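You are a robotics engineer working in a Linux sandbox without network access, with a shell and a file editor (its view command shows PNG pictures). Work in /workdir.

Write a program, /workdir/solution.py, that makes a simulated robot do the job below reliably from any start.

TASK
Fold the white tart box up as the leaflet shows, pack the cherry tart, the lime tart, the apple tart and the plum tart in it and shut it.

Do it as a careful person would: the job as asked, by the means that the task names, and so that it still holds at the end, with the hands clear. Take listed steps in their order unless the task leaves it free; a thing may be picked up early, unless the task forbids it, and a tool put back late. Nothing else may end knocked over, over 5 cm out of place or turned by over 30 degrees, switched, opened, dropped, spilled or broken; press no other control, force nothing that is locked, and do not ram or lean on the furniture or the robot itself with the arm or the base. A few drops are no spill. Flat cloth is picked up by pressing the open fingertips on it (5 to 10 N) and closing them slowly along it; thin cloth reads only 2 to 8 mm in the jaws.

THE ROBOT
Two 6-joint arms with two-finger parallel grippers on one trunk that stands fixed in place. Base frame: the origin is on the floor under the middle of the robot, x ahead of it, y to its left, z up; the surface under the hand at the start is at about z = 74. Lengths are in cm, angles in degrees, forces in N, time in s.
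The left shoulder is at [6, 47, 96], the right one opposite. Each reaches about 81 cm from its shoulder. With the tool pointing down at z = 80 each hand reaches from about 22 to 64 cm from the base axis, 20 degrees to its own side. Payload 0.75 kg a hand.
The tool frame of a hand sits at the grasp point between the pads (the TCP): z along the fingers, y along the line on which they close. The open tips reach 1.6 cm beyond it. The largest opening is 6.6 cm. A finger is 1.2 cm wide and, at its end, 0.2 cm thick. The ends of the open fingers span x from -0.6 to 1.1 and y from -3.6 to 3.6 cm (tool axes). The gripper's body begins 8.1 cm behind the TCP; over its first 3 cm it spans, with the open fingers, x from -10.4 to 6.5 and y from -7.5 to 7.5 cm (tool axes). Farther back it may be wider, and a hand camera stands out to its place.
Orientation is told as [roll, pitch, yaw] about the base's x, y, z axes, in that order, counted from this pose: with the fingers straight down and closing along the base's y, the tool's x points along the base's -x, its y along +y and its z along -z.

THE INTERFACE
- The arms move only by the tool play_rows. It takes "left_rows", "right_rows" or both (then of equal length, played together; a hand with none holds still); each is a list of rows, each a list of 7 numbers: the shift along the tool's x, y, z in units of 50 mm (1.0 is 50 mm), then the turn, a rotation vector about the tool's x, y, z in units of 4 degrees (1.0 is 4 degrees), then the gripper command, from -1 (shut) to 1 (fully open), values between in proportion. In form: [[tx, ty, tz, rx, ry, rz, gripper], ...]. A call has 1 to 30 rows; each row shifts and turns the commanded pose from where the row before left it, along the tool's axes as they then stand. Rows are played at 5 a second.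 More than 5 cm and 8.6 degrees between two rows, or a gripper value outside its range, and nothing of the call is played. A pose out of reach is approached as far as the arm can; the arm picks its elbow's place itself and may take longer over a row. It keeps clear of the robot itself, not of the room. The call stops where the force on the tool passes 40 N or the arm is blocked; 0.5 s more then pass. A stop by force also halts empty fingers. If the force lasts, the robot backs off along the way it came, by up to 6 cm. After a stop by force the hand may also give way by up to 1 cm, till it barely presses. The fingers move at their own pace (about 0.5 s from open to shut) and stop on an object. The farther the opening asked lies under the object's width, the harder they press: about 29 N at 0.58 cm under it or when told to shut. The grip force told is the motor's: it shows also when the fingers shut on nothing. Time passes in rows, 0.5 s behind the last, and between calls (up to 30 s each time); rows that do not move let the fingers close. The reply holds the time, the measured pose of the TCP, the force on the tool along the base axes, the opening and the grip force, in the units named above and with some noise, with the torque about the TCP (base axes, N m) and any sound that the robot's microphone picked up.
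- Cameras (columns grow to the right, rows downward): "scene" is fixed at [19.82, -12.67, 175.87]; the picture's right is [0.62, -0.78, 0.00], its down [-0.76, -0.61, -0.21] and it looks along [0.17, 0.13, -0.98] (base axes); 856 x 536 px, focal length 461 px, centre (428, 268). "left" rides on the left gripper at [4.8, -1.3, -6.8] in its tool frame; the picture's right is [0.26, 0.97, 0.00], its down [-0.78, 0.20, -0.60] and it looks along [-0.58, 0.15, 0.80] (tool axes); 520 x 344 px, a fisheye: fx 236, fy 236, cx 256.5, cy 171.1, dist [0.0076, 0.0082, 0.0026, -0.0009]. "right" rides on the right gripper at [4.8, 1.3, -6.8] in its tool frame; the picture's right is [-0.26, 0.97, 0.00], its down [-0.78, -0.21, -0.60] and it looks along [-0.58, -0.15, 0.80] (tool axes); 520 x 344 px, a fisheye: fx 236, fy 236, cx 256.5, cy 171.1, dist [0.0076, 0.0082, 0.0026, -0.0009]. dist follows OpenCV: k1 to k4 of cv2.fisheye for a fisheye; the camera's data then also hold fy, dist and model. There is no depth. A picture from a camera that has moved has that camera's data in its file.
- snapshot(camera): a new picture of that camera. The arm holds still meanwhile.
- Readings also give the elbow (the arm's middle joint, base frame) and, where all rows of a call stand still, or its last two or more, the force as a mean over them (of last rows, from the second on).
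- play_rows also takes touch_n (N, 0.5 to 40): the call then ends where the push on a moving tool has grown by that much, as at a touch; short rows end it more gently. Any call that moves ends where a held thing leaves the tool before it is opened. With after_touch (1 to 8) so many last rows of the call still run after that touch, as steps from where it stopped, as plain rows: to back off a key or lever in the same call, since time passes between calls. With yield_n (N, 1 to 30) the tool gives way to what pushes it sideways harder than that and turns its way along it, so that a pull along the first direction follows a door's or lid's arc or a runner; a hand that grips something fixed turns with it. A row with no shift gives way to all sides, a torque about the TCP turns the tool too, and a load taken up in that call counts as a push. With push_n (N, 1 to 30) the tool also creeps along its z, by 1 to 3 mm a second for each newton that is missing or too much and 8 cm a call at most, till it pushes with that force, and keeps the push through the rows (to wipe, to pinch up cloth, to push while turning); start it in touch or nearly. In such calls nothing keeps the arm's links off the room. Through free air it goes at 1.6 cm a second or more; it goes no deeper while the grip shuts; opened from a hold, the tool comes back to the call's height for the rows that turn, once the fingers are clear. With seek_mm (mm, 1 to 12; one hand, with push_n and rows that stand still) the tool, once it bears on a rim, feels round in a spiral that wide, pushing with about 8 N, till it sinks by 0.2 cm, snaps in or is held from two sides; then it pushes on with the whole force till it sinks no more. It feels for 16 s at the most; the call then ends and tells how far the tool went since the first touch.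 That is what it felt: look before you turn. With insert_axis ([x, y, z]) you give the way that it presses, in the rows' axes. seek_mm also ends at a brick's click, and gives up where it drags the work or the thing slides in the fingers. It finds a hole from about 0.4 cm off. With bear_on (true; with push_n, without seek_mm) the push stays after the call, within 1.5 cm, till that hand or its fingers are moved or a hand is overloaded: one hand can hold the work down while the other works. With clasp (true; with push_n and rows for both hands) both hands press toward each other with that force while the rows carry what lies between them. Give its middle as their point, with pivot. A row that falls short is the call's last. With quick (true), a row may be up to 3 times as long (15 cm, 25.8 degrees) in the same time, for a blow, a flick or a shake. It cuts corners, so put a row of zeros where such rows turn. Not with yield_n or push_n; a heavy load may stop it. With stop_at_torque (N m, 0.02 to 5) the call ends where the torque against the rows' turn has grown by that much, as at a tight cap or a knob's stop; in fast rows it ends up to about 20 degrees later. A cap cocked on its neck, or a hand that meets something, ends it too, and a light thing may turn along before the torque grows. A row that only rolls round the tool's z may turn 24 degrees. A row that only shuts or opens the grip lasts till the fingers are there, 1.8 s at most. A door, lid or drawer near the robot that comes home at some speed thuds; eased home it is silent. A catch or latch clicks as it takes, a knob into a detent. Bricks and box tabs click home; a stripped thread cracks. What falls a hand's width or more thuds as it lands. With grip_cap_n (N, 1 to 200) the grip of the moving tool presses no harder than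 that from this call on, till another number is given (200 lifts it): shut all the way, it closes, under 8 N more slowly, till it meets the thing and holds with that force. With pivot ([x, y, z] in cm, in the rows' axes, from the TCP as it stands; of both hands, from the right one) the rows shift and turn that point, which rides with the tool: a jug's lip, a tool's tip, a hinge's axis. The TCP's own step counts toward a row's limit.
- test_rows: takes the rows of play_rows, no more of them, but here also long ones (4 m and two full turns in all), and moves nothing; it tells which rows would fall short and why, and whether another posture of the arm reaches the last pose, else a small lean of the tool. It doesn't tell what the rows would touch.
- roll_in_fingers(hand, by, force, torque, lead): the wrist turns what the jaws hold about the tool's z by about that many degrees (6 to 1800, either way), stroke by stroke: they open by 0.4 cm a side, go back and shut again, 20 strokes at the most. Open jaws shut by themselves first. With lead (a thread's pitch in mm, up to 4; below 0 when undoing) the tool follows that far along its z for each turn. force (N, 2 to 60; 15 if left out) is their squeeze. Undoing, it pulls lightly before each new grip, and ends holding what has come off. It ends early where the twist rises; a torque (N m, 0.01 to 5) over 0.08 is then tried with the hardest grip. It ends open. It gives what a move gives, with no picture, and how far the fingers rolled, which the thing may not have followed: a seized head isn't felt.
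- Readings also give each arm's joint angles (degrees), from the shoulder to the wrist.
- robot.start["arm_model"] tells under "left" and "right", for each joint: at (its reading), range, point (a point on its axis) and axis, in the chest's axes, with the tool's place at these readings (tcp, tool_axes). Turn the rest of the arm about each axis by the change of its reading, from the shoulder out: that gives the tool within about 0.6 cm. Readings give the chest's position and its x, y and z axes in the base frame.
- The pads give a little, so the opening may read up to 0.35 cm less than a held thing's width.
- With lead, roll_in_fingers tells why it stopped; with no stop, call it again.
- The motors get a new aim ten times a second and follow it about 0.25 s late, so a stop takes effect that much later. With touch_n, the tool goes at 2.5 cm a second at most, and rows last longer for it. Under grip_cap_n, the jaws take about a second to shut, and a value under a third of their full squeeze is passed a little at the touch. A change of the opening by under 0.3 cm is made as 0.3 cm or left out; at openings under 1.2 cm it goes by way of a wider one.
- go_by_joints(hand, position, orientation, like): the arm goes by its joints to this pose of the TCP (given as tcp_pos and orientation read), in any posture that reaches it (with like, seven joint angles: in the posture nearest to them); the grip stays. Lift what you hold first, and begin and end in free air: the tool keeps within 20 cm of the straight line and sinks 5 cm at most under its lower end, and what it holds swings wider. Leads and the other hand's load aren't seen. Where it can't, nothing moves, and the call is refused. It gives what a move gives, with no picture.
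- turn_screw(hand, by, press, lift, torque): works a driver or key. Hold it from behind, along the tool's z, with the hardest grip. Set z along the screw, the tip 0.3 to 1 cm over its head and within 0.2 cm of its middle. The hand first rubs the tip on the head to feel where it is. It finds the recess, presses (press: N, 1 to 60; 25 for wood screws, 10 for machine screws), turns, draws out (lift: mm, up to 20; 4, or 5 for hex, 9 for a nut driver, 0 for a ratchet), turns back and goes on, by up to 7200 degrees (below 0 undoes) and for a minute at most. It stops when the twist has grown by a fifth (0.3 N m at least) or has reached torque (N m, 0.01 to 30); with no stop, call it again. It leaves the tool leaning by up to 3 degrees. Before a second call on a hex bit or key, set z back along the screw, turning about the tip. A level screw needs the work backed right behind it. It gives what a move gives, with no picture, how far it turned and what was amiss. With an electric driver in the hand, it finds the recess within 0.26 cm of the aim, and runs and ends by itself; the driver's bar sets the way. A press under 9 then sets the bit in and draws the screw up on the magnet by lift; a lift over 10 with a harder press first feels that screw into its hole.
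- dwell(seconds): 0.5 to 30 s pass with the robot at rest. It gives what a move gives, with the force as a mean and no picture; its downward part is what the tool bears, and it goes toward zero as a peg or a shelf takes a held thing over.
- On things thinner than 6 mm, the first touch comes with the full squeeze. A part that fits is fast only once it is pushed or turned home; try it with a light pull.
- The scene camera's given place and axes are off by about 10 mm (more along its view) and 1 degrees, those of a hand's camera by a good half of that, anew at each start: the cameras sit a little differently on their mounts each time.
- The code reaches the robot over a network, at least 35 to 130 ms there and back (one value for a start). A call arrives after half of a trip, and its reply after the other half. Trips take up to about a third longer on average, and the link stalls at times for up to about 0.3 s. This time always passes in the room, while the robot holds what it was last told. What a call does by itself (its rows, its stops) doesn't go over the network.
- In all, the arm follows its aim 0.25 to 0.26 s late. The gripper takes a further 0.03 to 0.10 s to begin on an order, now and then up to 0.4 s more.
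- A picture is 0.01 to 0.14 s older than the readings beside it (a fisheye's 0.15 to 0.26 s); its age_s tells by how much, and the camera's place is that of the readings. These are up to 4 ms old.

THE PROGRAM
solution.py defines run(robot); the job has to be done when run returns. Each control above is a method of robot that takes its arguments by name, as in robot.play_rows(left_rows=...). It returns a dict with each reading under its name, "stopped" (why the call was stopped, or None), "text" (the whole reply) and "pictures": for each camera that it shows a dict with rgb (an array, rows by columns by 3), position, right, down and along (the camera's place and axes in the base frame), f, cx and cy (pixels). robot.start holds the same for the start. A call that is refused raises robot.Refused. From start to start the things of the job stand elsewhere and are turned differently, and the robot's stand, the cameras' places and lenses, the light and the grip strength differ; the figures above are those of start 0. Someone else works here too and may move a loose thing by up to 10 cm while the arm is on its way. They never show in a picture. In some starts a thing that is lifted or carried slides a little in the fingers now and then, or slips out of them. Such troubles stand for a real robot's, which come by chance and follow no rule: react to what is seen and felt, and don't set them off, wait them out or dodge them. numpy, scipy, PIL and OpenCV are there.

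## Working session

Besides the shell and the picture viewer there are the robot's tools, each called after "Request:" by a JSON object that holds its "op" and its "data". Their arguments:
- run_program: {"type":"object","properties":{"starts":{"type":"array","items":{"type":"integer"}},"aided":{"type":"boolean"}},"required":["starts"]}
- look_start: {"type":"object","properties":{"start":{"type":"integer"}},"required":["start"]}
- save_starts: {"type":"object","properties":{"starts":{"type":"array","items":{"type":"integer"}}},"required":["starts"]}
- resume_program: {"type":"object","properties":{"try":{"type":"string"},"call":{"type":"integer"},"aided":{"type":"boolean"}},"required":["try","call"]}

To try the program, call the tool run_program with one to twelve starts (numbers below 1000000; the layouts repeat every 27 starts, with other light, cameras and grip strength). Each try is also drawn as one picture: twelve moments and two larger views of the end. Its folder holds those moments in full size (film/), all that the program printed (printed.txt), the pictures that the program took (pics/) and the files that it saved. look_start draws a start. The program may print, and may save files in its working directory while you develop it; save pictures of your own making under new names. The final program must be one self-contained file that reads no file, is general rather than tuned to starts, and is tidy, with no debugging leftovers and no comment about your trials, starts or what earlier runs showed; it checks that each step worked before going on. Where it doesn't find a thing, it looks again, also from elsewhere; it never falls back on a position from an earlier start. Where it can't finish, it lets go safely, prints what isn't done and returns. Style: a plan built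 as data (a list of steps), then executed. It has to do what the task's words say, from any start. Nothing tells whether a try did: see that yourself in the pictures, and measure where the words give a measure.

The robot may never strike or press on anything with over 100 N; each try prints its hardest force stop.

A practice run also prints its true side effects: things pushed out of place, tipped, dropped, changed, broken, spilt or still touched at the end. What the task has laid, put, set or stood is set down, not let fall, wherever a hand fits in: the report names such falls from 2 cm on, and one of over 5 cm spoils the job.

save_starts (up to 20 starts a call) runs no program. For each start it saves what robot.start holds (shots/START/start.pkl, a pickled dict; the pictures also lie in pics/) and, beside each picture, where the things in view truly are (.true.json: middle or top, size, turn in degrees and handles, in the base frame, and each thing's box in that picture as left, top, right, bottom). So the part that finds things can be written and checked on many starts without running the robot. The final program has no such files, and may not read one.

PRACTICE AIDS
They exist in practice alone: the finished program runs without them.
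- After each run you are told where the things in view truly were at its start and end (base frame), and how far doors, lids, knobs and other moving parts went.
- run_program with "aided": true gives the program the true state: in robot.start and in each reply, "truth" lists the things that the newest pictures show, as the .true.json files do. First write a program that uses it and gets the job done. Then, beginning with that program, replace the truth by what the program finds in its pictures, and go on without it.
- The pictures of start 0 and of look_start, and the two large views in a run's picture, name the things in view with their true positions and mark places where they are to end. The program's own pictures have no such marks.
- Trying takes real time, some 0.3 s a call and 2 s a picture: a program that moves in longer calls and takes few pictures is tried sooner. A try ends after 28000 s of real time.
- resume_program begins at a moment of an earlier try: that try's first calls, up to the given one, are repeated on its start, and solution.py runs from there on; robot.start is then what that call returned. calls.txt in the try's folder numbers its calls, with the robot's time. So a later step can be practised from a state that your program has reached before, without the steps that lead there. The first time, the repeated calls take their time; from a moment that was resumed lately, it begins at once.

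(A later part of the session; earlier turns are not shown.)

```bash
cd /workdir/src; cat d_job.py e_ops.py
```

```text
from c_tart import *  # dev
log = print  # dev


# ---------------------------------------------------------------- looking and getting about

TIP_X, TIP_HALF, TIP_Z = 0.45, 0.5, 1.6
SIGN = {'left': 1, 'right': -1}
APART = 2.5    # the least gap between the hands
TRUST = 0.45    # the least share of the box's outline that has to be found in the pictures


def facing(camera_heading, lean_heading=0.0, lean=0.0):
    """Tool axes with the hand's camera tipped toward one heading and the fingers leaning toward another."""
    return rot(heading(lean_heading - 90), lean) @ rot(Z, camera_heading) @ TOOL_DOWN


def fingertip(R, finger=0, width=0.0):
    """The lowest place of a finger's end (finger: +1 or -1 along the tool's y, 0 for between them)."""
    return np.array([TIP_X - TIP_HALF * np.clip(R[2, 0] / 0.05, -1, 1), finger * width / 2, TIP_Z])


def raised(pose, z):
    """The same pose with the TCP no lower than z."""
    return Pose(np.r_[pose.p[:2], max(pose.p[2], z)], pose.R, (0, 0, 0), pose.width)


class Stance:
    """A way to hold the hand, in the box's axes: where its camera looks, and where and how far its fingers lean."""

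    def __init__(self, box, look, toward=0.0, lean=0.0):
        self.box, self.R = box, facing(box.bearing(look), box.bearing(toward), lean)

    def at(self, u, v, z, width, finger=(0, 0, 0), push=(0, 0, 0), command=None, rows=1):
        """The end of the finger on the side `finger` (or the place between the two) is at (u, v, z)."""
        which = np.sign(np.round(self.R[:, 1] @ self.box.R @ finger, 3))
        return Pose(self.box.point(u, v, z), self.R, fingertip(self.R, which, width),
                    width if command is None else command, self.box.R @ push, rows)


class Job:
    """The robot, and what it knows of the box."""

    def __init__(self, robot):
        self.robot = robot
        self.arms = Arms(robot)
        self.stand = Stand()
        self.box = None
        self.edge = None
        self.tarts, self.packed, self.elbow_room = {}, [], None

    def hand(self, end):
        """The hand that is nearer to the box's front (end = 1) or to its lid (end = -1)."""
        return 'left' if end == self.box.flip else 'right'

    def bench(self, toward_front=2.0, whole=False):
        """A place for the box where the hands reach it. whole: with its near panels over the table as well."""
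        x = max(self.edge + 14, 39.5) if whole else np.clip(self.edge + 9, 39.5, 41)
        return Box(x, toward_front * self.box.flip, 180 * round(self.box.yaw / 180))

    def view(self, camera):
        picture = self.robot.snapshot(camera=camera)['pictures'][camera]
        return View(picture, self.stand if camera == 'scene' else self.arms[camera])

    def match(self, box, views, scans):
        """The box near this one that fits the pictures best, and the share of its outline that was found."""
        doubt = {name: 1.5 for name, angle in box.fold.items() if abs(angle) > 2} | {'place': 1.5, 'yaw': 3}
        doubt |= {name: 6 for folds in scans for name in folds[0]}
        for reaches in ((24, 16, 10, 6), (10, 6, 4, 3, 3)):
            for folds in scans:
                box = scan(box, views, folds, self.edge)
            box, share = fit(box, views, doubt, reaches)
        log('   SEE', np.array([box.x, box.y, box.yaw]), {k: round(float(v), 1) for k, v in box.fold.items() if abs(v) > .9}, round(share, 2))  # log
        return box, share

    def look(self, views, scans=()):
        """Bring the box up to date from new pictures. scans: lists of folds to try, for what may have moved far."""
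        box, share = self.match(self.box, views, scans)
        if share < TRUST + 0.1:
            views = views + [self.view('scene')]
            found = search(self.box, views, self.box.yaw + np.arange(-32, 33, 4), 13)
            box, share = max((box, share), self.match(found, views, scans), key=lambda result: result[1])
        if share < TRUST:
            raise Stopped('the box is not to be seen as it should be')
        self.box = box

    def room(self, side, way):
        """The least room that a hand has on its way, from the box and from the other hand."""
        other = self.arms[OTHER[side]]
        least = np.inf
        for p, R, width, *_ in way:
            middles, radii = hand_spheres(p, R, width)
            least = min(least, (self.box.distance(middles) - radii).min(),
                        hand_gap((p, R, width), (*other.want, other.width)) + 1 - APART, ease(side, p, R) + 2)
        return least

    def way_to(self, side, pose):
        """Poses that take a hand to `pose` over whatever is in between."""
        arm = self.arms[side]
        here = Pose(*arm.want, (0, 0, 0))
        best = (-np.inf, None)
        for z in TABLE + np.array([8, 11, 14, 18, 22, 27]):
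            up, over = raised(here, z), raised(pose, z)
            over.swing = True
            way = ([up] if here.p[2] < z - 0.5 else []) + [over]
            room = self.room(side, arm.route(way, 3, 10)[int(max(z - here.p[2], 0) / 3):])
            way += [pose] if pose.p[2] < z else []
            if room > best[0] + 0.3:
                best = room, way
            if room > 1.5:
                break
        return best[1]

    def travel(self, **poses):
        """Take hands to these poses: together, or one after the other where they would come too close."""
        pace = {'step': 4.5, 'turn': 8}
        for side in poses:
            self.arms[side].trim = np.zeros(3)
        ways = {side: self.way_to(side, pose) for side, pose in poses.items()}
        if len(ways) == 2:
            one, two = (self.arms[side].route(way, **pace) for side, way in ways.items())
            if min(hand_gap(one[min(i, len(one) - 1)][:3], two[min(i, len(two) - 1)][:3])
                   for i in range(max(len(one), len(two)))) < APART:
                for side in sorted(ways, key=lambda side: -self.room(side, self.arms[side].route(ways[side], **pace))):
                    self.travel(**{side: poses[side]})
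                return
        self.arms.go(ways, rest=2, **pace)
        for side in ways:
            if self.arms[side].adrift:
                self.arms.anchor(side)

    def let_go(self):
        """Open both hands, lift them from wherever they are, and take up their commands anew."""
        for side, arm in self.arms.arm.items():
            for _ in range(3):
                here = Pose(*arm.want, (0, 0, 0), min(arm.opening + 1.2, WIDE), rows=2)
                back = Pose(here.p, here.R, (0, 0, 4), here.width)
                try:
                    self.arms.go({side: [here, back, raised(back, TABLE + 13)]}, step=1, rest=2)
                    self.arms.anchor(side)
                    break
                except Stopped:
                    continue

    def parked(self, side):
        """Out of the other hand's way, with the box in view."""
        point = np.array([27, 31 * SIGN[side], TABLE + 20])
        toward = self.box.point(0, 0) - point
        return Pose(point, facing(np.degrees(np.arctan2(toward[1], toward[0]))), width=WIDE)

    def park(self, *sides):
        poses = {side: self.parked(side) for side in sides}
        poses = {side: pose for side, pose in poses.items() if np.linalg.norm(pose.p - self.arms[side].want[0]) > 2}
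        if poses:
            self.travel(**poses)

    def survey(self, scans=()):
        """Look at the box from above both of its ends."""
        self.travel(**{self.hand(end): Stance(self.box, -90 * end, -90 * end, 10).at(-2, 11 * end, 13, WIDE)
                       for end in (1, -1)})
        self.look([self.view(side) for side in SIGN], scans)


def attempt(job, step, *arguments):
    """Carry out a step; where it is stopped or fails, let go and take it up again from what is then seen."""
    for tries_left in (3, 2, 1, 0):
        try:
            return step(job, *arguments)
        except Failed as trouble:
            log('   RETRY', trouble)  # log
            job.let_go()
            if not tries_left or not isinstance(trouble, Stopped):
                raise


def find_box(job):
    """Find the flat blank, and learn from it where the hands and the cameras really are."""
    pictures = job.robot.start['pictures']
    views = [View(pictures['scene'], job.stand)] + [View(pictures[side], job.arms[side]) for side in SIGN]
    doubt = {'place': 3, 'yaw': 6}
    job.box, _ = fit(search(Box(45, 2, 0), views[:1], range(-90, 270, 6), 16), views[:1], doubt)
    middle = np.clip(job.box.point(0, -6)[1], -6, 6)
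    for side in SIGN:
        job.arms.anchor(side)
    for x, y, z, camera, lean_heading, lean in ((33, 15, 11, -15, 0, 0), (44, 13, 9, -80, 0, 30),
                                                (37, 14, 9, -100, 180, 25), (48, 15, 11, -165, -45, 15)):
        job.travel(**{side: Pose([x, middle + y * sign, TABLE + z], facing(camera * sign, lean_heading * sign, lean))
                      for side, sign in SIGN.items()})
        views += [job.view(side) for side in SIGN]
    job.box, share = fit(job.box, views, doubt, (40, 30, 30, 20, 20, 14, 9, 6, 4, 3, 3), learn=True)
    log('   CAL', np.array([job.box.x, job.box.y, job.box.yaw]), round(share, 2), *(job.arms[h].errors.round(1) for h in SIGN))  # log


def review(job):
    """Look at the box afresh."""
    job.survey()
from d_job import *  # dev


# ---------------------------------------------------------------- folding a panel that lies on the table

SPRING_KEEP, SPRING_BACK = 0.565, 13.0    # a crease keeps this share of what it is folded beyond so many degrees
PINCH_FROM = 30
HARD = 20
PRESS, TURN = 14, 7
LEVELS = (-2.3, -1.8, -2.8, -1.3, -3.3, -2.3, -3.8) * 2    # for each stroke, how the jaws start out tipped
LENGTH = {'side': 5.15, 'wing': 4.43, 'flap': 4.2, 'inner': 5.0}


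def fold_for(rest):
    """How far a crease has to be folded to come to rest at this angle."""
    return rest / SPRING_KEEP + SPRING_BACK


class Crease:
    """Poses of a hand whose jaws close across a crease, with the inner finger on the panel that stays down."""

    def __init__(self, box, name, station, finger, lean=0):
        _, at, way, _ = PANELS[name]
        self.out = box.R @ [*way, 0]
        self.axis = np.cross(self.out, Z)
        self.origin = box.point(*np.where(way, at, station))
        self.level = tool(sin(lean) * self.axis - cos(lean) * Z, -finger * self.out)
        self.finger = finger

    def pose(self, inside, z, tilt, width, press=0.0, inward=0.0, command=None, share=0.0, rows=1):
        """The inner fingertip is `inside` the crease at height z, and the outer one is raised by `tilt` degrees."""
        R = rot(self.axis, tilt) @ self.level
        tip = fingertip(self.level, self.finger, width)
        point = self.origin - inside * self.out + z * Z
        across = np.array([0, -self.finger * width * share, 0])
        return Pose(point + R @ across, R, tip + across, width if command is None else command,
                    -press * Z - inward * self.out, rows)


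def stroke_moves(crease, length, angle, wanted, tilt, level):
    """One stroke that folds a panel from where it rests toward the angle wanted: a list of (poses, options).

    The inner finger pins the box down. The outer one takes the panel's edge along as the hand tips over,
    and, once the panel stands high enough not to slip off, draws it in.
    """
    span = length * cos(angle) + CARD / 2 * sin(angle)
    inside = min(WIDE - 0.6 - span, length + 0.2)
    height = length * sin(angle)
    press, under = PRESS, 0.8

    def width(tilt):
        return inside * cos(tilt) + np.sqrt(max(length ** 2 - (height + inside * sin(tilt)) ** 2, 0))

    def reached(tilt):
        return 90 + tilt + np.degrees(np.arcsin(min(inside * cos(tilt) / length, 1)))

    pinch = angle > PINCH_FROM and wanted > 130
    while not pinch and tilt > 5 and tilt + np.degrees(np.arcsin(min((height + inside * sin(tilt)) / length, 1))) > wanted:
        tilt -= 1
    start = [crease.pose(inside, height + 4, level, WIDE), crease.pose(inside, CARD + 0.4, level, WIDE, rows=2),
             crease.pose(inside, CARD, level, WIDE, press, share=0.12, rows=3)]
    turn = [crease.pose(inside, CARD, level, inside + span, press, command=inside + span - under, share=0.12, rows=5)]
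    turn += [crease.pose(inside, CARD, t, width(t), press, 2, width(t) - under) for t in tilt * np.array([0.22, 0.6, 1])]
    closed, draw = width(tilt), []
    if pinch:
        folded = min(wanted, reached(tilt))
        closed = min((inside * sin(folded) + CARD) / sin(folded - tilt), closed - under)
        draw = [crease.pose(inside, CARD, tilt, w, force, 2)
                for w, force in np.linspace((width(tilt) - under, 10), (closed, max(10, HARD * (folded > 135))), 6)]
        draw += [crease.pose(inside, CARD, tilt, closed, max(10, HARD * (folded > 135)), 2, closed - 0.4, rows=10 if folded > 135 else 2)]
    back = [crease.pose(inside, CARD, tilt, w, 5) for w in np.linspace(closed, WIDE, int((WIDE - closed) / 0.6) + 3)]
    back += [crease.pose(inside, 3, tilt * 0.7, WIDE), crease.pose(inside, 8, tilt * 0.3, WIDE)]
    return [(start, {}), (turn, {'grip_cap_n': 9 if pinch else 12, 'turn': TURN}), (draw, {'grip_cap_n': 30}), (back, {})]


def crease_panel(job, name, rest, peak, end, station, bench):
    """Fold a panel up from the table, stroke by stroke, until it stays at the angle `rest`."""
    side, length, bench = job.hand(end), LENGTH[name.strip('+-')], job.bench(bench, whole=name.endswith('-'))
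    walls = [other for other in standing(job.box) if name not in carried_by(other)]
    ears = [other for other in CREASES if PANELS[other][0] == name and 'ear' in other]

    def merit(finger, lean=0, tilt=40, insides=(1, 4)):
        crease = Crease(job.box, name, station, finger, lean)
        least = 1.5
        for pose in [crease.pose(insides[0], CARD, -3, WIDE), crease.pose(insides[0], CARD, tilt, 5),
                     crease.pose(insides[0], CARD, tilt, WIDE), crease.pose(insides[1], CARD, tilt, 1.5)]:
            middles, radii = hand_spheres(pose.p, pose.R, pose.width)
            room = (job.box.distance(middles, walls) - radii).min() + 0.7
            least = min(least, ease(side, pose.p, pose.R), room)
        facing_box = np.sign(crease.level[:, 0] @ (crease.origin - job.box.point(0, -5)))
        return least + min(least, 0) * 3 + 0.3 * facing_box - abs(lean) / 20 + tilt / 12

    def inspect():
        job.park(OTHER[side])
        crease, views, angle = Crease(job.box, name, station, finger), [], job.box.fold[name]
        outside, far_inside, over = (crease.pose(inside, 10.5, 0, WIDE) for inside in (-2, 15, 9))
        for pose in (outside if ease(side, outside.p, outside.R) > 0.3 else far_inside, over):
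            job.travel(**{side: pose})
            views.append(job.view(side))
        job.look(views + [job.view(OTHER[side])],
                 [sweep(name, 0, 108, 3)] + [sweep(ear, -40, 9, 8) for ear in ears if angle > PINCH_FROM])
        return job.box.fold[name]

    drag_box(job, bench)
    finger = max((1, -1), key=merit)
    angle = inspect()
    for level in LEVELS:
        if angle > rest:
            return
        if not job.box.near(bench, 2.2):
            drag_box(job, bench)
            angle = inspect()
        inside = min(WIDE - 0.6 - length * cos(angle), length)
        choices = [(lean, tilt) for lean in (-18, -9, 0, 9, 18) for tilt in (32, 36, 40, 44)]
        lean, tilt = max(choices, key=lambda choice: merit(finger, *choice, (inside, inside))
                         - abs(choice[0]) / 15 * (angle < 10))
        log('   stroke', finger, lean, tilt, level, round(merit(finger, lean, tilt, (inside, inside)) - tilt / 12, 1))  # log
        crease = Crease(job.box, name, station, finger, lean)
        for poses, options in stroke_moves(crease, length, angle, peak, tilt, level):
            if poses:
                job.arms.go({side: poses}, **options)
            if poses and 'grip_cap_n' in options: job.view(OTHER[side])  # log
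        peak += 3 * (angle > PINCH_FROM + 25)
        angle = inspect()
    if angle <= rest:
        raise Failed(f'the {name} would not fold')


# ---------------------------------------------------------------- moving and holding the box

def drag_box(job, bench):
    """Slide the box under the fingertips of both hands to this place."""
    press, friction = 8, 0.45
    spots = {1: (7.85, WALL) if job.box.fold['front'] > 80 else (11, CARD), -1: (-19, CARD)}
    for slack in (1, 1, 1.5, 2):
        box = job.box
        if box.near(bench, slack):
            return

        def pressing(end, share, above, down=0.0, along=0.0):
            u, (v, z) = np.clip(42 - box.x, -3, 0), spots[end]
            moved = box.toward(bench, 1.07 * share)
            way = moved.R.T @ unit(bench.point(u, v) - box.point(u, v))
            return Stance(moved, -90 * end).at(u, v, z + above, 3, push=along * way - down * Z, rows=2)

        job.travel(**{job.hand(end): pressing(end, 0, 2.5) for end in spots})
        job.arms.go({job.hand(end): [pressing(end, 0, 0.3), pressing(end, 0, 0, press)]
                     + [pressing(end, share, 0, press, friction * press) for share in np.linspace(0, 1, 6)]
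                     + [pressing(end, 1, 0, press, friction * press), pressing(end, 1, 0, press),
                        pressing(end, 1, 0.5), pressing(end, 1, 11 - spots[end][1])] for end in spots}, rest=2)
        job.box = box.toward(bench, 1)
        job.look([job.view(side) for side in SIGN])
    if not job.box.near(bench, 2.2):
        raise Failed('the box would not slide into reach')


def hold(job, end, v=5.0, lean=25, press=13):
    """Pin the box's floor down with the hand from that end."""
    stance, side = Stance(job.box, 0, -90 * end, lean), job.hand(end)

    def at(z, down=0.0):
        return stance.at(0, v * end, z, 1, (0, end, 0), -down * Z, rows=2)

    job.travel(**{side: at(2)})
    job.arms.go({side: [at(CARD + 0.3), at(CARD, press)]})


def fold_ear(job, end, sign):
    """Sweep an ear round with one fingertip, low down, and pinch it onto its side wall so that it stays in."""
    name = f"{'front' if end > 0 else 'back'} ear{'+' if sign > 0 else '-'}"
    side = job.hand(end)
    mirror = np.array([sign, end, 1])
    wall = 8.15 + 5 * cos(job.box.fold['side' + name[-1]])

    def finger(u, v, z, lean, width=WIDE, push=(0, 0, 0), **more):
        stance = Stance(job.box, 90 * end, -90 * end, lean)
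        return stance.at(*mirror * [u, v, z], width, (-sign, 0, 0), mirror * push, **more)

    bent = max(-job.box.fold[name], 0)
    start = wall + 2.4 + 5.9 * sin(bent), 7.8 + 4.5 * cos(bent)
    job.travel(**{side: finger(*start, 8, 40, 0.6)})
    job.arms.go({side: [finger(*start, 1.4, 40, 0.6), finger(8.2, 12.3, 1.4, 40, 1.5), finger(5.3, 11.0, 1.9, 40),
                        finger(4.2, 9.3, 2.3, 33), finger(4.0, 7.2, 2.3, 25, 6, (0, -1, 0)),
                        finger(4.6, 5.0, 2.2, 20, 5.2, (0, -1, 0))]}, step=1.5)
    job.view(job.hand(-end))  # log
    job.arms.go({side: [finger(5.5, 3.9, 2.0, 18, 4.1), finger(6.4, 3.4, 1.8, 18, 3), finger(7.2, 3.2, 1.8, 18, 2),
                        finger(7.8, 3.2, 1.8, 18, 1.2), finger(7.8, 3.2, 1.8, 18, 1.2, command=0.3, rows=3)]}, grip_cap_n=16)
    job.view(job.hand(-end))  # log
    job.arms.go({side: [finger(6.4, 3.2, 1.8, 18, 2.1, rows=2), finger(4.8, 3.6, 2.2, 18, 3.6, rows=2), finger(3.6, 5, 2.8, 18, 4.7, rows=2),
                        finger(1.8, 6, 3.3, 18, 6.4, rows=3), finger(1.8, 6, 3.3, 18, 6.4), finger(2.2, 6.5, 5, 18), finger(2.5, 7, 10, 10)]}, step=2, rest=2)


def fold_ears(job, end):
    """Turn in both ears at one end of the box."""
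    names = {sign: f"{'front' if end > 0 else 'back'} ear{'+' if sign > 0 else '-'}" for sign in (1, -1)}
    drag_box(job, job.bench())
    for _ in range(3):
        job.survey([sweep(name, -48, 116, 4) for name in names.values()])
        todo = [sign for sign, name in names.items() if job.box.fold[name] < 60]
        if not todo:
            return
        job.park(job.hand(end))
        hold(job, -end)
        for sign in todo:
            fold_ear(job, end, sign)
    raise Failed('the ears would not stay in')
```

```bash
cd /workdir/src; cat f_roll.py g_pack.py z_dev.py x3.py x9.py x10.py mk.sh
```

```text
from e_ops import *  # dev


# ---------------------------------------------------------------- the front wall

LATCHED = {'front': 90, 'rim': 90, 'inner': 90}


def roll_front(job):
    """Push the front wall up, roll the inner wall down over the ears, and press its tabs home with the other hand."""
    side, other = job.hand(1), job.hand(-1)
    station = 3.4

    def inner_finger(v, z, lean, width, push=(0, 0, 0), **more):
        return Stance(job.box, 0, -90, lean).at(station, v, z, width, (0, -1, 0), push, **more)

    def lifting(angle, width, force=2.5, radius=8.7):
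        return inner_finger(8.15 + radius * cos(angle), 0.15 + radius * sin(angle), np.interp(angle, (12, 40), (40, 45)), width,
                            (0, -force * sin(angle), force * cos(angle)))

    def rolling(v, z, lean, push, outside=8.45):
        return inner_finger(v, z, lean, (outside - v) / cos(lean), push)

    job.park(side)
    hold(job, -1, 5.5, 30)
    job.travel(**{side: inner_finger(22, 6, 40, 0.1)})
    job.arms.go({side: [inner_finger(20.3, 2.4, 40, 0.1), inner_finger(19.1, 0.9, 40, 0.1), inner_finger(17.6, 0.9, 40, 0.1), lifting(12, 0.1), lifting(25, 0.1)]}, step=1.2, grip_cap_n=200)
    job.view(other)  # log
    job.arms.go({side: [lifting(40, 2), lifting(55, 4), lifting(70, 5), lifting(85, 5), lifting(100, 5)]}, step=1.2)
    job.view(other)  # log
    job.arms.go({side: [rolling(5.2, 8.1, 43, (0, -2, -3), 8.9), rolling(4.4, 6.8, 35, (0, -1, -4), 8.6), rolling(4.1, 5.4, 22, (0, 0, -4), 8.5)]}, step=1)
    job.view(other)  # log
    job.arms.go({side: [rolling(4.4, 3.6, 10, (0, 1, -4)), rolling(5.2, 2.5, 3, (0, 1, -5)), rolling(6, 2, 0, (0, 0, -5))]}, step=0.7)
    job.view(other)  # log
    for _ in range(5):
        job.arms.go({side: [inner_finger(7.3, 1.3, 0, 1.0, (0, 0, -6), command=0, rows=8)]})
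        job.view(other)  # log
        if job.arms[side].opening < 1.1:
            break
        width = job.arms[side].opening + 0.6
        job.arms.go({side: [inner_finger(8.3 - width, 2, 0, width, rows=3)]})
    else:
        raise Failed('the inner wall would not go down over the ears')

    presser = Stance(job.box, 120, 30, 35)
    job.arms.go({side: [inner_finger(7.3, 1.5, 0, 1.0, (0, 0, -2), command=0.9, rows=3)],
                 other: [raised(Pose(*job.arms[other].want, (0, 0, 0)), TABLE + 8), presser.at(-5, -5, 9, 0),
                         presser.at(-6.5, 3, 9, 0), presser.at(-5.5, 7.6, 8, 0)]}, rest=2)
    clicks = job.arms.clicks
    for force in (10, 18, 24, 29):
        job.arms.go({other: [presser.at(-5.5, 7.6, 5.6, 0, push=-force * Z, rows=4)]}, step=1, rest=1)
        job.view(other)  # log
        if job.arms.clicks >= clicks + 2:
            break
    job.arms.go({other: [presser.at(-5.5, 7.6, 5.8, 0, rows=2), presser.at(-6, 6, 9, 0), presser.at(-5, -4, 12, 0)],
                 side: [inner_finger(6.5, 1.8, 0, 2.7, rows=5), inner_finger(6.5, 9, 0, 2.7)]}, step=2, rest=2)
    job.box = job.box.but(LATCHED)


# ---------------------------------------------------------------- the lid

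TUCK = 112


def shut_lid(job):
    """Swing the lid over while the other hand pins the box, then tuck the flap in and press the lid home."""
    front, back = job.hand(1), job.hand(-1)
    flap = job.box.fold['flap']

    def pusher(v, z, lean, width, push=(0, 0, 0), **more):
        return Stance(job.box, 0, 90, lean).at(-1.5, v, z, width, (0, 1, 0), push, **more)

    def lifting(radius, angle, along=0.0, inward=0.0, lean=45, width=0.1):
        push = 0, along * sin(angle) + inward * cos(angle), along * cos(angle) - inward * sin(angle)
        return pusher(-8.15 - radius * cos(angle), 0.15 + radius * sin(angle), lean, width, push)

    def closing(angle):
        push = 0, 1.5 * cos(angle), -1.5 * sin(angle)
        return pusher(-8.3 + 6.1 * sin(angle), 5.35 + 6.1 * cos(angle), min(93 - angle, 60), 6.4, push)

    def pinning(v, z, down=0.0):
        return Stance(job.box, 0, -90, 55).at(1.5, v, z, 0.1, push=-down * Z, rows=2)

    def tucking(angle, fold, press=1.0, inward=0.0, above=0.0):
        def on_lid(s, out):
            return np.array([-8.15 + s * sin(angle) - out * cos(angle), 5.25 + s * cos(angle) + out * sin(angle) + above])
        upper = on_lid(np.interp(fold, (70, 110), (14.3, 13.5)), CARD / 2)
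        lower = on_lid(15.25 + 2.3 * cos(fold) + CARD / 2 * sin(fold), CARD / 2 * cos(fold) - 2.3 * sin(fold))
        across = lower - upper
        lean = np.degrees(np.arctan2(-across[1], across[0]))
        return Stance(job.box, 0, -90, lean).at(1.5, *lower, np.linalg.norm(across), (0, 1, 0), (0, -inward, -press))

    def on_wing(angle, width, out=0.0):
        radius, depth = 14.6, 1.7 + out
        return Stance(job.box, 90, 90, 44 - angle).at(-7.65, -8.15 - radius * cos(angle) + depth * sin(angle),
                                                      0.15 + radius * sin(angle) + depth * cos(angle), width)

    job.travel(**{front: pinning(6.8, 8), back: on_wing(0, 3, 5)})
    job.arms.go({front: [pinning(6.8, 5.6), pinning(6.8, 5.2, 14)], back: [on_wing(0, 3)]}, step=2, rest=1)
    job.arms.go({back: [on_wing(0, 0)] * 5 + [on_wing(angle, 0) for angle in range(5, 71, 5)]}, grip_cap_n=14)
    job.view(front)  # log
    job.arms.go({back: [on_wing(angle, 0) for angle in range(63, 27, -7)] + [on_wing(28, 2.5)] * 3 + [on_wing(28, 2.5, 4)]})
    job.view(front)  # log
    job.box = job.box.but({'back': 22})
    job.travel(**{back: lifting(24, 16)})
    job.arms.go({back: [lifting(22.5, 3.5), lifting(17.3, 4.5)] + [lifting(17.3, angle, 1) for angle in (15, 27, 39)]
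                 + [lifting(17, 52, 1.5, 0, 48, 3), lifting(15, 65, 2, 0, 52, 6.4), lifting(13, 78, 2, 0, 56, 6.4)]
                 + [closing(angle) for angle in (0, 15, 30)]}, step=1.5)
    job.view(front)  # log
    job.arms.go({back: [closing(angle) for angle in (38, 46)]}, step=1)
    job.view(front)  # log
    job.arms.go({back: [closing(angle) for angle in (54, 61)]}, step=1)
    job.view(front)  # log
    job.arms.go({front: [pinning(6.8, 5.9), pinning(12, 7.5), pinning(13, 13), tucking(66, flap, 0, above=4.5)]}, step=2, rest=2)
    job.view(front)  # log
    job.arms.go({front: [tucking(64, flap, 0, above=1), tucking(66, flap)]}, step=1)
    job.view(back)  # log
    job.arms.go({front: [tucking(66, fold, 1, 1.5) for fold in np.linspace(flap, TUCK, 5)[1:]]}, step=0.5)
    job.arms.settle(front, tucking(69, TUCK, 1, 1.5), within=0.25, step=0.5)
    job.view(back)  # log
    job.arms.go({front: [tucking(73, TUCK, 1, 1.5), tucking(79, TUCK - 4, 1, 1.5)], back: [closing(66), closing(72)]}, step=0.5)
    job.view(back)  # log
    job.arms.go({back: [closing(79)]}, step=0.5)
    job.view(back)  # log
    tucked = tucking(79, TUCK - 4)
    job.arms.go({front: [Pose(tucked.p, tucked.R, (0, 0, 2)), Pose(tucked.p, tucked.R, (0, 0, 6))]}, step=1)
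    job.view(front)  # log
    job.arms.go({back: [closing(85), closing(90), closing(90)]}, step=0.3)
    job.view(front)  # log

    def pressing(z, down=0.0):
        return Stance(job.box, 0, -90, 28).at(1.5, 6.0, z, 0.1, push=-down * Z, rows=3)

    job.arms.go({front: [pressing(9.5), pressing(6.5), pressing(5.2, 4)]}, step=1)
    job.view(back)  # log
    job.arms.go({front: [pressing(5.6), pressing(12)], back: [pusher(-2.5, 6.5, 3, 6.4), pusher(-4, 12, 10, 6.4)]}, step=2, rest=2)
    job.view(back)  # log
    job.box = job.box.but({'back': 90, 'lid': 90, 'flap': 90})
from f_roll import *  # dev


# ---------------------------------------------------------------- the tarts

SLOTS = [(u, v) for u in (3.3, -3.3) for v in (3.0, -3.4)]
GRIP_AT = 0.6    # the fingertips' height over the table as they take a tart
GENTLE = 4.0    # N
LOOSE = 6.2    # the opening that lets a tart go
KEEP_OFF = 5.0    # from a tart's middle to the blank
LOW, HIGH = 2.4, 6.8    # how far a tart is lifted to pass over another, and over a wall


def scout(job):
    """Look over the table for the tarts, for its near edge and for whatever else stands on it."""
    votes = {name: 0 for name in TARTS if name not in job.packed}
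    free = TABLETOP.under([job.box])
    bare = np.zeros_like(free)
    for count, (x, y, camera) in enumerate(((36, 27, -20), (48, 22, 25), (33, 16, -70), (46, 30, -45), (30, 22, 40))):
        job.travel(**{side: Pose([x, y * sign, TABLE + 19], facing(camera * sign), width=WIDE)
                      for side, sign in SIGN.items()})
        for view in map(job.view, ('scene', *SIGN)):
            looks = TABLETOP.looks(view, FILLING)
            for name in votes:
                votes[name] += ramp(TABLETOP.likeness(looks, name), 0.5, 0.9)
            if view.fisheye:
                bare |= TABLETOP.mean(TABLETOP.looks(view, 0)['table'], 0, 0.8) > 0.6
        missing = [name for name in votes if votes[name].max() < 1.5]
        if count >= 2 and not missing:
            break
    else:
        raise Failed(f'the {missing[0]} tart is not to be seen')
    for name in votes:
        job.tarts[name] = TABLETOP.best(cv2.GaussianBlur(votes[name], (0, 0), 2))
        free |= TABLETOP.off(job.tarts[name]) < TART_RADIUS + 1.5
    free = TABLETOP.mean(free | bare, 0, 1.5) > 0.5
    job.elbow_room = TABLETOP.distance_to(~free)
    if job.edge is None:
        ahead = np.abs(TABLETOP.places[0, :, 1]) < 30
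        job.edge = np.percentile(TABLETOP.places[bare[:, ahead].argmax(axis=0), 0, 0], 30)
        log('   EDGE', job.edge)  # log
    log('   TARTS', job.tarts, {name: round(float(v.max()), 1) for name, v in votes.items()})  # log
    cv2.imwrite(f'room{job.robot.n}.png', np.uint8(np.clip(job.elbow_room * 30, 0, 255))[::-1, ::-1])  # log


class Grasp:
    """A hand round a tart, with its fingers leaning the way that its camera looks."""

    def __init__(self, side, look, lean):
        self.side, self.look, self.lean, self.R = side, look, lean, facing(look, look, lean)

    def at(self, place, lift=0.0, width=WIDE, back=0.0, rows=1):
        rim = TART_HEIGHT - 0.5
        tip = 0.35, 0, TIP_Z - (rim - GRIP_AT) / cos(self.lean) + TIP_HALF * sin(self.lean)
        return Pose(np.r_[place, TABLE + rim + lift] - back * self.R[:, 2], self.R, tip, width, rows=rows)

    def merit(self, job, name, place):
        """How well the hand fits round the tart at this place: below zero it does not."""
        pose = self.at(place)
        least = min(0.9, *(ease(self.side, pose.p + lift * Z, pose.R) - 0.5 for lift in (0, HIGH)))
        if least < -1:
            return least
        middles, radii = hand_spheres(pose.p, pose.R, LOOSE)
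        least = min(least, (job.box.distance(middles, standing(job.box)) - radii).min() + 0.8,
                    *((np.linalg.norm(middles[:6, :2] - job.tarts[other], axis=1) - radii[:6]).min() - TART_RADIUS
                      for other in job.tarts if other != name))
        low = ramp(middles[:, 2] - radii - TABLE, 13, 3)
        crowded = (np.maximum(radii + 1 - TABLETOP.at(job.elbow_room, middles), 0) * low).sum()
        twist = np.abs(joints_for(self.side, pose.p, pose.R)) @ [0, 0, 0, 2, 0, 1]
        return least - max(least, 0) * np.tanh(crowded / 14 + twist / 400)


class Move:
    """The best way for one hand to take a tart and to set it down at one of that hand's goals."""

    def __init__(self, job, name, goals):
        def best(side, lean, place):
            toward = place - SHOULDER[side][:2]
            ahead = job.box.yaw + 15 * round((np.degrees(np.arctan2(toward[1], toward[0])) - job.box.yaw) / 15)
            grasps = [Grasp(side, ahead + turn, lean) for turn in range(-90, 91, 15)]
            return max(((grasp.merit(job, name, place), grasp) for grasp in grasps), key=lambda option: option[0])

        self.name, self.start, highest = name, job.tarts[name], -np.inf
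        for side in SIGN:
            for lean in range(0, 41, 5):
                taking, grasp = best(side, lean, self.start)
                for goal in goals[side] if taking > highest else ():
                    setting, ending = best(side, lean, goal)
                    rank = (min(taking, setting) + (taking + setting) / 4 - lean / 80
                            - np.linalg.norm(goal - SHOULDER[side][:2]) / 25 + 2)
                    if rank > highest:
                        highest, self.merit = rank, min(taking, setting)
                        self.grasp, self.ending, self.goal = grasp, ending, goal


def approach(job, name, choose):
    """Bring a hand over a tart, and see that it is still there. choose: gives the move from what is known."""
    for _ in range(6):
        move = choose(job, name)
        side = move.grasp.side
        job.park(OTHER[side])
        job.travel(**{side: move.grasp.at(move.start, back=7)})
        seen = locate_tart(job.view(side), name, move.start)
        log('   TART', name, side, 'lean', move.grasp.lean, 'looks', round(move.grasp.look), round(move.ending.look), 'merit', round(move.merit, 2), move.start, seen, '->', move.goal)  # log
        if seen is None:
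            scout(job)
            continue
        job.tarts[name] = seen
        if np.linalg.norm(seen - move.start) < 1.2:
            move.start = seen
            return move
    raise Failed(f'the {name} tart is not where it was seen')


def carry(job, move):
    """Take a tart with a light grip, carry it low, set it down, and see that it is there."""
    name, grasp, start, ending, goal = move.name, move.grasp, move.start, move.ending, move.goal
    side, arm = grasp.side, job.arms[grasp.side]
    floors = [CARD * (job.box.distance(np.r_[place, TABLE][None])[0] < 0.5) for place in (start, goal)]
    job.arms.settle(side, grasp.at(start, back=2.2), step=2)
    job.view(side)  # log
    job.arms.go({side: [grasp.at(start)]}, step=0.8, rest=1)
    job.arms.go({side: [grasp.at(start, width=0, rows=8)]}, grip_cap_n=GENTLE)
    if not 3.8 < arm.opening < 5.8:
        raise Stopped(f'the {name} tart is not in the jaws')
    line = np.linspace(start, goal, 25)
    walled = job.box.distance(np.c_[line, np.full(25, TABLE + 3)], standing(job.box)) < 7
    rise = line[max(walled.argmax() - 1, 0)] if walled.any() else goal
    top = HIGH if walled.any() else LOW
    rise, turned = (start, grasp) if floors[0] and walled[0] else (rise, ending)
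    try:
        job.arms.go({side: [grasp.at(start, LOW, 0, rows=3), turned.at(rise, LOW, 0), turned.at(rise, top, 0),
                            ending.at(goal, top, 0)]}, step=2, turn=6, folding=False)
        job.arms.settle(side, ending.at(goal, LOW, 0), step=1.2, folding=False)
        job.arms.go({side: [ending.at(goal, floors[1] - floors[0] - 0.1, 0)]}, step=0.6, rest=1, folding=False)
    finally:
        p, R = arm.true_pose()
        job.tarts[name] = (p + R @ ending.at(goal).tip)[:2]
    job.arms.go({side: [ending.at(goal, floors[1] - floors[0], LOOSE, rows=4)]})
    job.arms.go({side: [ending.at(goal, 0, LOOSE, 2.2), ending.at(goal, 3, LOOSE, 4), ending.at(goal, 3, WIDE, 6)]}, step=1.5, rest=2, grip_cap_n=200)
    seen = locate_tart(job.view(side), name, goal)
    log('   SET', name, goal, seen)  # log
    if seen is None or np.linalg.norm(seen - goal) > 1.2:
        raise Stopped(f'the {name} tart is not where it was set down')
    job.tarts[name] = seen


def lane(job):
    """How far each place on the table is from the box, on its way from bench to bench."""
    stops = [job.box] if standing(job.box) else [job.box, job.bench(3.5, whole=True), job.bench(3.5)]
    stops = [start.toward(end, share) for start, end in zip(stops, stops[1:] + [job.bench()])
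             for share in np.linspace(0, 1.07, 9)]
    return TABLETOP.distance_to(TABLETOP.under(stops))


def aside(job, name):
    """The move of a tart to a free place out of the box's way and in easy reach."""
    reach = TABLETOP.off(SHOULDER['left' if job.tarts[name][1] > 0 else 'right'])
    room = np.min([job.elbow_room - 4, lane(job) - KEEP_OFF, (61 - reach) / 2, (reach - 30) / 2,
                   41 - np.abs(TABLETOP.places[..., 1])]
                  + [TABLETOP.off(place) - 8 for other, place in job.tarts.items() if other != name], axis=0)
    goal = TABLETOP.best(np.minimum(room, 1.2) - TABLETOP.off(job.tarts[name]) / 40)
    log('   ASIDE', name, goal, round(float(TABLETOP.at(room.astype(np.float32), goal)[0]), 1))  # log
    return Move(job, name, dict.fromkeys(SIGN, [goal]))


def into_box(job, name):
    """The move of a tart to a free corner of the box; for one that is too far off for that, to a nearer place."""
    free = {slot: job.box.point(*slot)[:2] for slot in SLOTS}
    free = {slot: goal for slot, goal in free.items()
            if all(np.linalg.norm(goal - job.tarts[other]) > 3 for other in job.packed)}
    move = Move(job, name, {job.hand(end): [goal for (_, v), goal in free.items() if v * end > 0] or list(free.values())
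                            for end in (1, -1)})
    return move if move.merit > 0.1 else aside(job, name)


def make_room(job):
    """Set aside the tarts that the blank or the fingers round it would meet."""
    for name in TARTS:
        if TABLETOP.at(lane(job), job.tarts[name])[0] < KEEP_OFF - 0.3:
            carry(job, approach(job, name, aside))


def pack(job, name):
    """Put a tart in the box."""
    for _ in range(3):
        carry(job, approach(job, name, into_box))
        if np.linalg.norm(job.tarts[name] - job.box.point(0, 0)[:2]) < 7:
            job.packed.append(name)
            return
    raise Failed(f'no way was found to set the {name} tart in the box')


# ================================================================ dev harness
import os, pickle, builtins, time, json
np.set_printoptions(precision=2, suppress=True, linewidth=220)
DRY = os.getcwd().startswith('/workdir/src')
def log(*a):
    if DRY: builtins.print(*a)
    else:
        with open('log.txt', 'a') as f: builtins.print(*a, file=f)
def start_no():
    try: return int(os.getcwd().split('start')[-1])
    except Exception: return int(os.environ.get('START', 0))
NAMES = {'front':'front wall','rim':'wall top','inner':'inner wall','back':'back wall','lid':'lid','flap':'lid flap',
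 'side+':'left side','side-':'right side','wing+':'left lid wing','wing-':'right lid wing',
 'front ear+':'left front ear','front ear-':'right front ear','back ear+':'left back ear','back ear-':'right back ear'}
class Spy:
    """logs every call"""
    def __init__(s, robot, n=0):
        s.r = robot; s.start = robot.start; s.n = n; s.Refused = getattr(robot, 'Refused', Exception); s.last = s.moved = robot.start; s.truth = {}; s.frame = None
        s.note(robot.start)
    def note(s, r):
        s.seen = {t['name']: t for t in r.get('truth') or []}; s.truth.update(s.seen)
    def play_rows(s, **k):
        r = s.r.play_rows(**k); s.n += 1; s.last = s.moved = r
        extra = [l for l in r['text'].split('\n') if not l.startswith(('clock', 'left_', 'right_', 'chest', 'left joints', 'right joints', 'stops so'))]
        if extra: log('   !!', extra)
        return r
    def snapshot(s, camera):
        r = s.r.snapshot(camera=camera); s.n += 1; s.note(r)
        if s.seen:
            b = s.seen.get('white tart box')
            log(f'   [{s.n}] {camera} TRUTH', b and (b['centre'], b['yaw'] % 360 - 180, b['tilt']),
                {k: s.seen['white tart box ' + v]['now'] for k, v in NAMES.items() if abs(s.seen.get('white tart box ' + v, {'now': 0})['now']) > .9})
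        if not DRY:
            with open('snaps.pkl', 'ab') as f: pickle.dump((s.n, camera, {k: v for k, v in (s.moved | r).items() if k not in ('text', 'arm_model')}), f)
        return r
    def __getattr__(s, name):
        def call(**k):
            r = getattr(s.r, name)(**k); s.n += 1; s.last = r; return r
        return call
def cheat(job):
    T = job.robot.truth
    job.box = job.box.but({k: T['white tart box ' + v]['now'] for k, v in NAMES.items() if 'white tart box ' + v in T})
_go = Arms.go
def spy_go(self, poses, step=3.5, turn=7.0, rest=0, **options):
    spy = self.robot
    ways = {h: self[h].route(poses[h], step, turn) if h in poses else [(*self[h].want, self[h].width, 0, 0)] for h in SHOULDER}
    n = max(map(len, ways.values()))
    g = min((hand_gap(*(w[min(i, len(w) - 1)][:3] for w in ways.values())), i) for i in range(n))
    if g[0] < 2.3: log('   !!GAP', spy.n + 1, np.round(g, 1))
    for h in poses:
        e = min((ease(h, *w[:2]), i) for i, w in enumerate(ways[h]))
        if e[0] < 0: log('   !!EASE', spy.n + 1, h, np.round(e, 1), joints_for(h, *ways[h][e[1]][:2]))
        f = min((lambda P, r: (P[6:, 2] - r[6:]).min() - 74)(*hand_spheres(*w[:3])) for w in ways[h])
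        if f < .5: log('   !!FLOOR', spy.n + 1, h, round(f, 1))
    ok = None
    try: _go(self, poses, step, turn, rest, **options)
    except Stopped as e: ok = e
    box = spy.frame() if spy.frame else Box(0, 0, 0); B, c = box.R, box.point(0, 0)
    for h in poses:
        a = self[h]; tip = poses[h][-1].tip; p, R = a.true_pose(); w = poses[h][-1]
        f = lambda p, R: B.T @ (p + R @ tip - c)
        log(f"[{spy.n}] t={spy.last['clock']:.0f} {h[0]} want {f(w.p, w.R)} off {f(p, R) - f(w.p, w.R)} r {(B.T @ np.degrees(logm(R @ w.R.T))).round(1)} F {(B.T @ a.force).round(0)} T {(B.T @ a.torque)} w {a.opening} gf {spy.last[h + '_finger_force']}")
    if ok: raise ok
Arms.go = spy_go
class Pick(pickle.Pickler):
    def persistent_id(self, obj): return obj.__name__ if isinstance(obj, type) and obj.__module__ == __name__ else None
class Unpick(pickle.Unpickler):
    def persistent_load(self, name): return globals()[name]
def dev_run(robot, plan, resume=None, stop=None):
    """resume=(folder, step): go on from the state saved before that step"""
    first = 0
    if resume:
        first = resume[1]; n, job = Unpick(open(f'/workdir/runs/{resume[0]}/state{first}.pkl', 'rb')).load()
        spy = Spy(robot, n); job.robot = job.arms.robot = spy; job.arms.__dict__.setdefault('clicks', 0)
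        for a in job.arms.arm.values(): a.__dict__.setdefault('trim', np.zeros(3)); a.__dict__.setdefault('told', a.want); a.__dict__.setdefault('adrift', False)
        for k, v in dict(tarts={}, packed=[], elbow_room=None, edge=24).items(): job.__dict__.setdefault(k, v)
    else:
        spy = Spy(robot); job = Job(spy)
    spy.frame = lambda: job.box or Box(0, 0, 0)
    def save(k):
        job.robot = job.arms.robot = None
        with open('/tmp/state.pkl' if DRY else f'state{k}.pkl', 'wb') as f: Pick(f).dump((spy.n, job))
        job.robot = job.arms.robot = spy
    for k, (step, *args) in list(enumerate(plan))[first:stop]:
        save(k); log(f'STEP {k} after call {spy.n} t={spy.last["clock"]:.0f}', step.__name__, args)
        try: attempt(job, step, *args)
        except Failed as e: log('FAILED', e); builtins.print('FAILED', e); return
    save(k + 1); log(f'STEP {k + 1} after call {spy.n} t={spy.last["clock"]:.0f}')
def park(job, end): job.park(job.hand(end))
def peek(job): cheat(job); job.survey(); job.view('scene')
def wait(job): job.robot.dwell(seconds=10); job.view('scene')
PLAN = [(find_box,), (scout,), (make_room,), (crease_panel, 'side-', 80, 147, 1, 6, 3.5), (crease_panel, 'inner', 22, 90, 1, 0, 3), (crease_panel, 'side+', 80, 147, 1, 6.3, 3.5),
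        (fold_ears, 1), (fold_ears, -1), (roll_front,), (review,), *((pack, name) for name in TARTS), (review,),
        (crease_panel, 'flap', 45, 100, -1, 0, 2), (crease_panel, 'wing+', 86, 160, -1, -21, 2), (crease_panel, 'wing-', 86, 160, -1, -21, 2), (review,), (shut_lid,), (wait,)]
_attempt = attempt
def attempt(job, step, *a): (step(job, *a) if step in (roll_front, shut_lid) else _attempt(job, step, *a))
PRESS, TURN = {0: (18, 7), 21: (14, 3.5), 15: (18, 3.5)}.get(start_no(), (14, 7))
def run(robot): dev_run(robot, PLAN)
def roll_front(job):
    side, other = job.hand(1), job.hand(-1)
    U = 3.0
    def finger(which, v, z, lean, width, push=(0, 0, 0), u=0, **more):
        return Stance(job.box, 90 + 90 * job.near, -90, lean).at(u, v, z, width, (0, which, 0), push, **more)
    def lifting(radius, angle, along=0.0, inward=0.0, u=0):
        push = 0, -along * sin(angle) - inward * cos(angle), along * cos(angle) - inward * sin(angle)
        return finger(1, 8.15 + radius * cos(angle), 0.15 + radius * sin(angle), 42, WIDE, push, u)
    def rolling(v, z, lean, push, outside=8.45):
        return finger(-1, v, z, lean, (outside - v) / cos(lean), push, U)
    job.travel(**{side: finger(1, 18, 7, 42, WIDE)})
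    job.arms.go({side: [finger(1, 16.5, 1, 42, WIDE), lifting(7, 3.5), lifting(6, 4), lifting(5.85, 4, 0, 5)]
                 + [lifting(5.85, angle, 4, 5) for angle in range(12, 70, 8)]}, step=1.2)
    job.arms.go({side: [lifting(5.9, 52, 2, 3), lifting(6, 36), lifting(7.2, 22), lifting(7, 8, u=U), lifting(5, 13, u=U)]}, step=1.2)
    job.arms.go({side: [lifting(4.2, angle, 4, u=U) for angle in (25, 40, 55, 70, 80)]}, step=1.2)
    job.view(other)
    job.arms.go({side: [rolling(4.1, 7.0, 35, (0, 0, 0), 8.7), rolling(3.9, 5.4, 22, (0, 0, -1), 8.6), rolling(4.4, 3.6, 10, (0, 1, -4))]}, step=1, grip_cap_n=200)
    job.arms.go({side: [rolling(5.2, 2.5, 3, (0, 1, -5)), rolling(6, 2, 0, (0, 0, -5))]}, step=0.7)
    job.view(other)
    for k in range(3):
        job.arms.go({side: [finger(-1, 7.3, 1.3, 0, 1.0, (0, 0, -6), U, command=0, rows=8)]})
        job.view(other)
        if job.arms[side].opening < 1.1: break
        w = job.arms[side].opening + 0.6
        job.arms.go({side: [finger(-1, 8.3 - w, 2, 0, w, (0, 0, 0), U, rows=3)]})
    job.arms.go({side: [finger(-1, 7.3, 1.5, 0, 1.0, (0, 0, -2), U, command=0, rows=3)]})
def top(job):
    side, other = job.hand(1), job.hand(-1)
    U = 3.0
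    def finger(which, v, z, lean, width, push=(0, 0, 0), u=U, **more):
        return Stance(job.box, 90 + 90 * job.near, -90, lean).at(u, v, z, width, (0, which, 0), push, **more)
    s = Stance(job.box, 90, 40, 35)
    def at(z, down=0, **k): return s.at(-5.5, 7.75, z, 0.0, push=-down * Z, **k)
    here = Pose(*job.arms[other].want, (0, 0, 0))
    job.arms.go({other: [raised(here, 82), s.at(-5, -5, 9, 0), s.at(-6.5, 3, 9, 0), at(8)]}, rest=2)
    job.view(other)
    job.arms.go({side: [finger(-1, 7.3, 1.5, 0, 1.0, (0, 0, -2), command=0.9, rows=4)]})
    job.view(other)
    for V in (3, 10, 17, 24, 30):
        job.arms.go({other: [at(5.6, V, rows=3)]}, step=1, rest=2)
        job.view(other)
    job.arms.go({side: [finger(-1, 7.3, 1.5, 0, 1.0, (0, 0, -2), command=0, rows=4)]})
    job.view(other)
    job.arms.go({side: [finger(-1, 6.5, 1.5, 0, 2.6, rows=3)]})
    job.view(other)
    job.arms.go({other: [at(8)]}, rest=2)
    job.view(other)
PLAN = [None] * 10 + [(roll_front,), (top,)]
PLAN = [p or (park, 1) for p in PLAN]
def attempt(job, step, *a): step(job, *a)
def run(robot): dev_run(robot, PLAN, resume=('048_start19', 11))
def wait(job):
    for k in range(2): job.robot.dwell(seconds=10); job.view('scene')
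PLAN = [(park, 1)] * 12 + [(peek,), (crease_panel, 'flap', 48, 100, -1, 0), (crease_panel, 'wing+', 88, 160, -1, -21), (crease_panel, 'wing-', 88, 160, -1, -21), (peek,), (shut_lid,), (wait,)]
_attempt = attempt
def attempt(job, step, *a): (step(job, *a) if step in (roll_front, shut_lid) else _attempt(job, step, *a))
def run(robot): dev_run(robot, PLAN, resume=('055_start19', 15))
#!/bin/bash
# mk.sh EXP START : library + harness + experiment -> solution.py, then a dry run
cd /workdir/src; cat [a-y]_*.py z_dev.py $1 | grep -v '# dev$' > ../solution.py; [ -n "$2" ] && python3 fake.py $2 | grep -e '!!' -e Error; date
```

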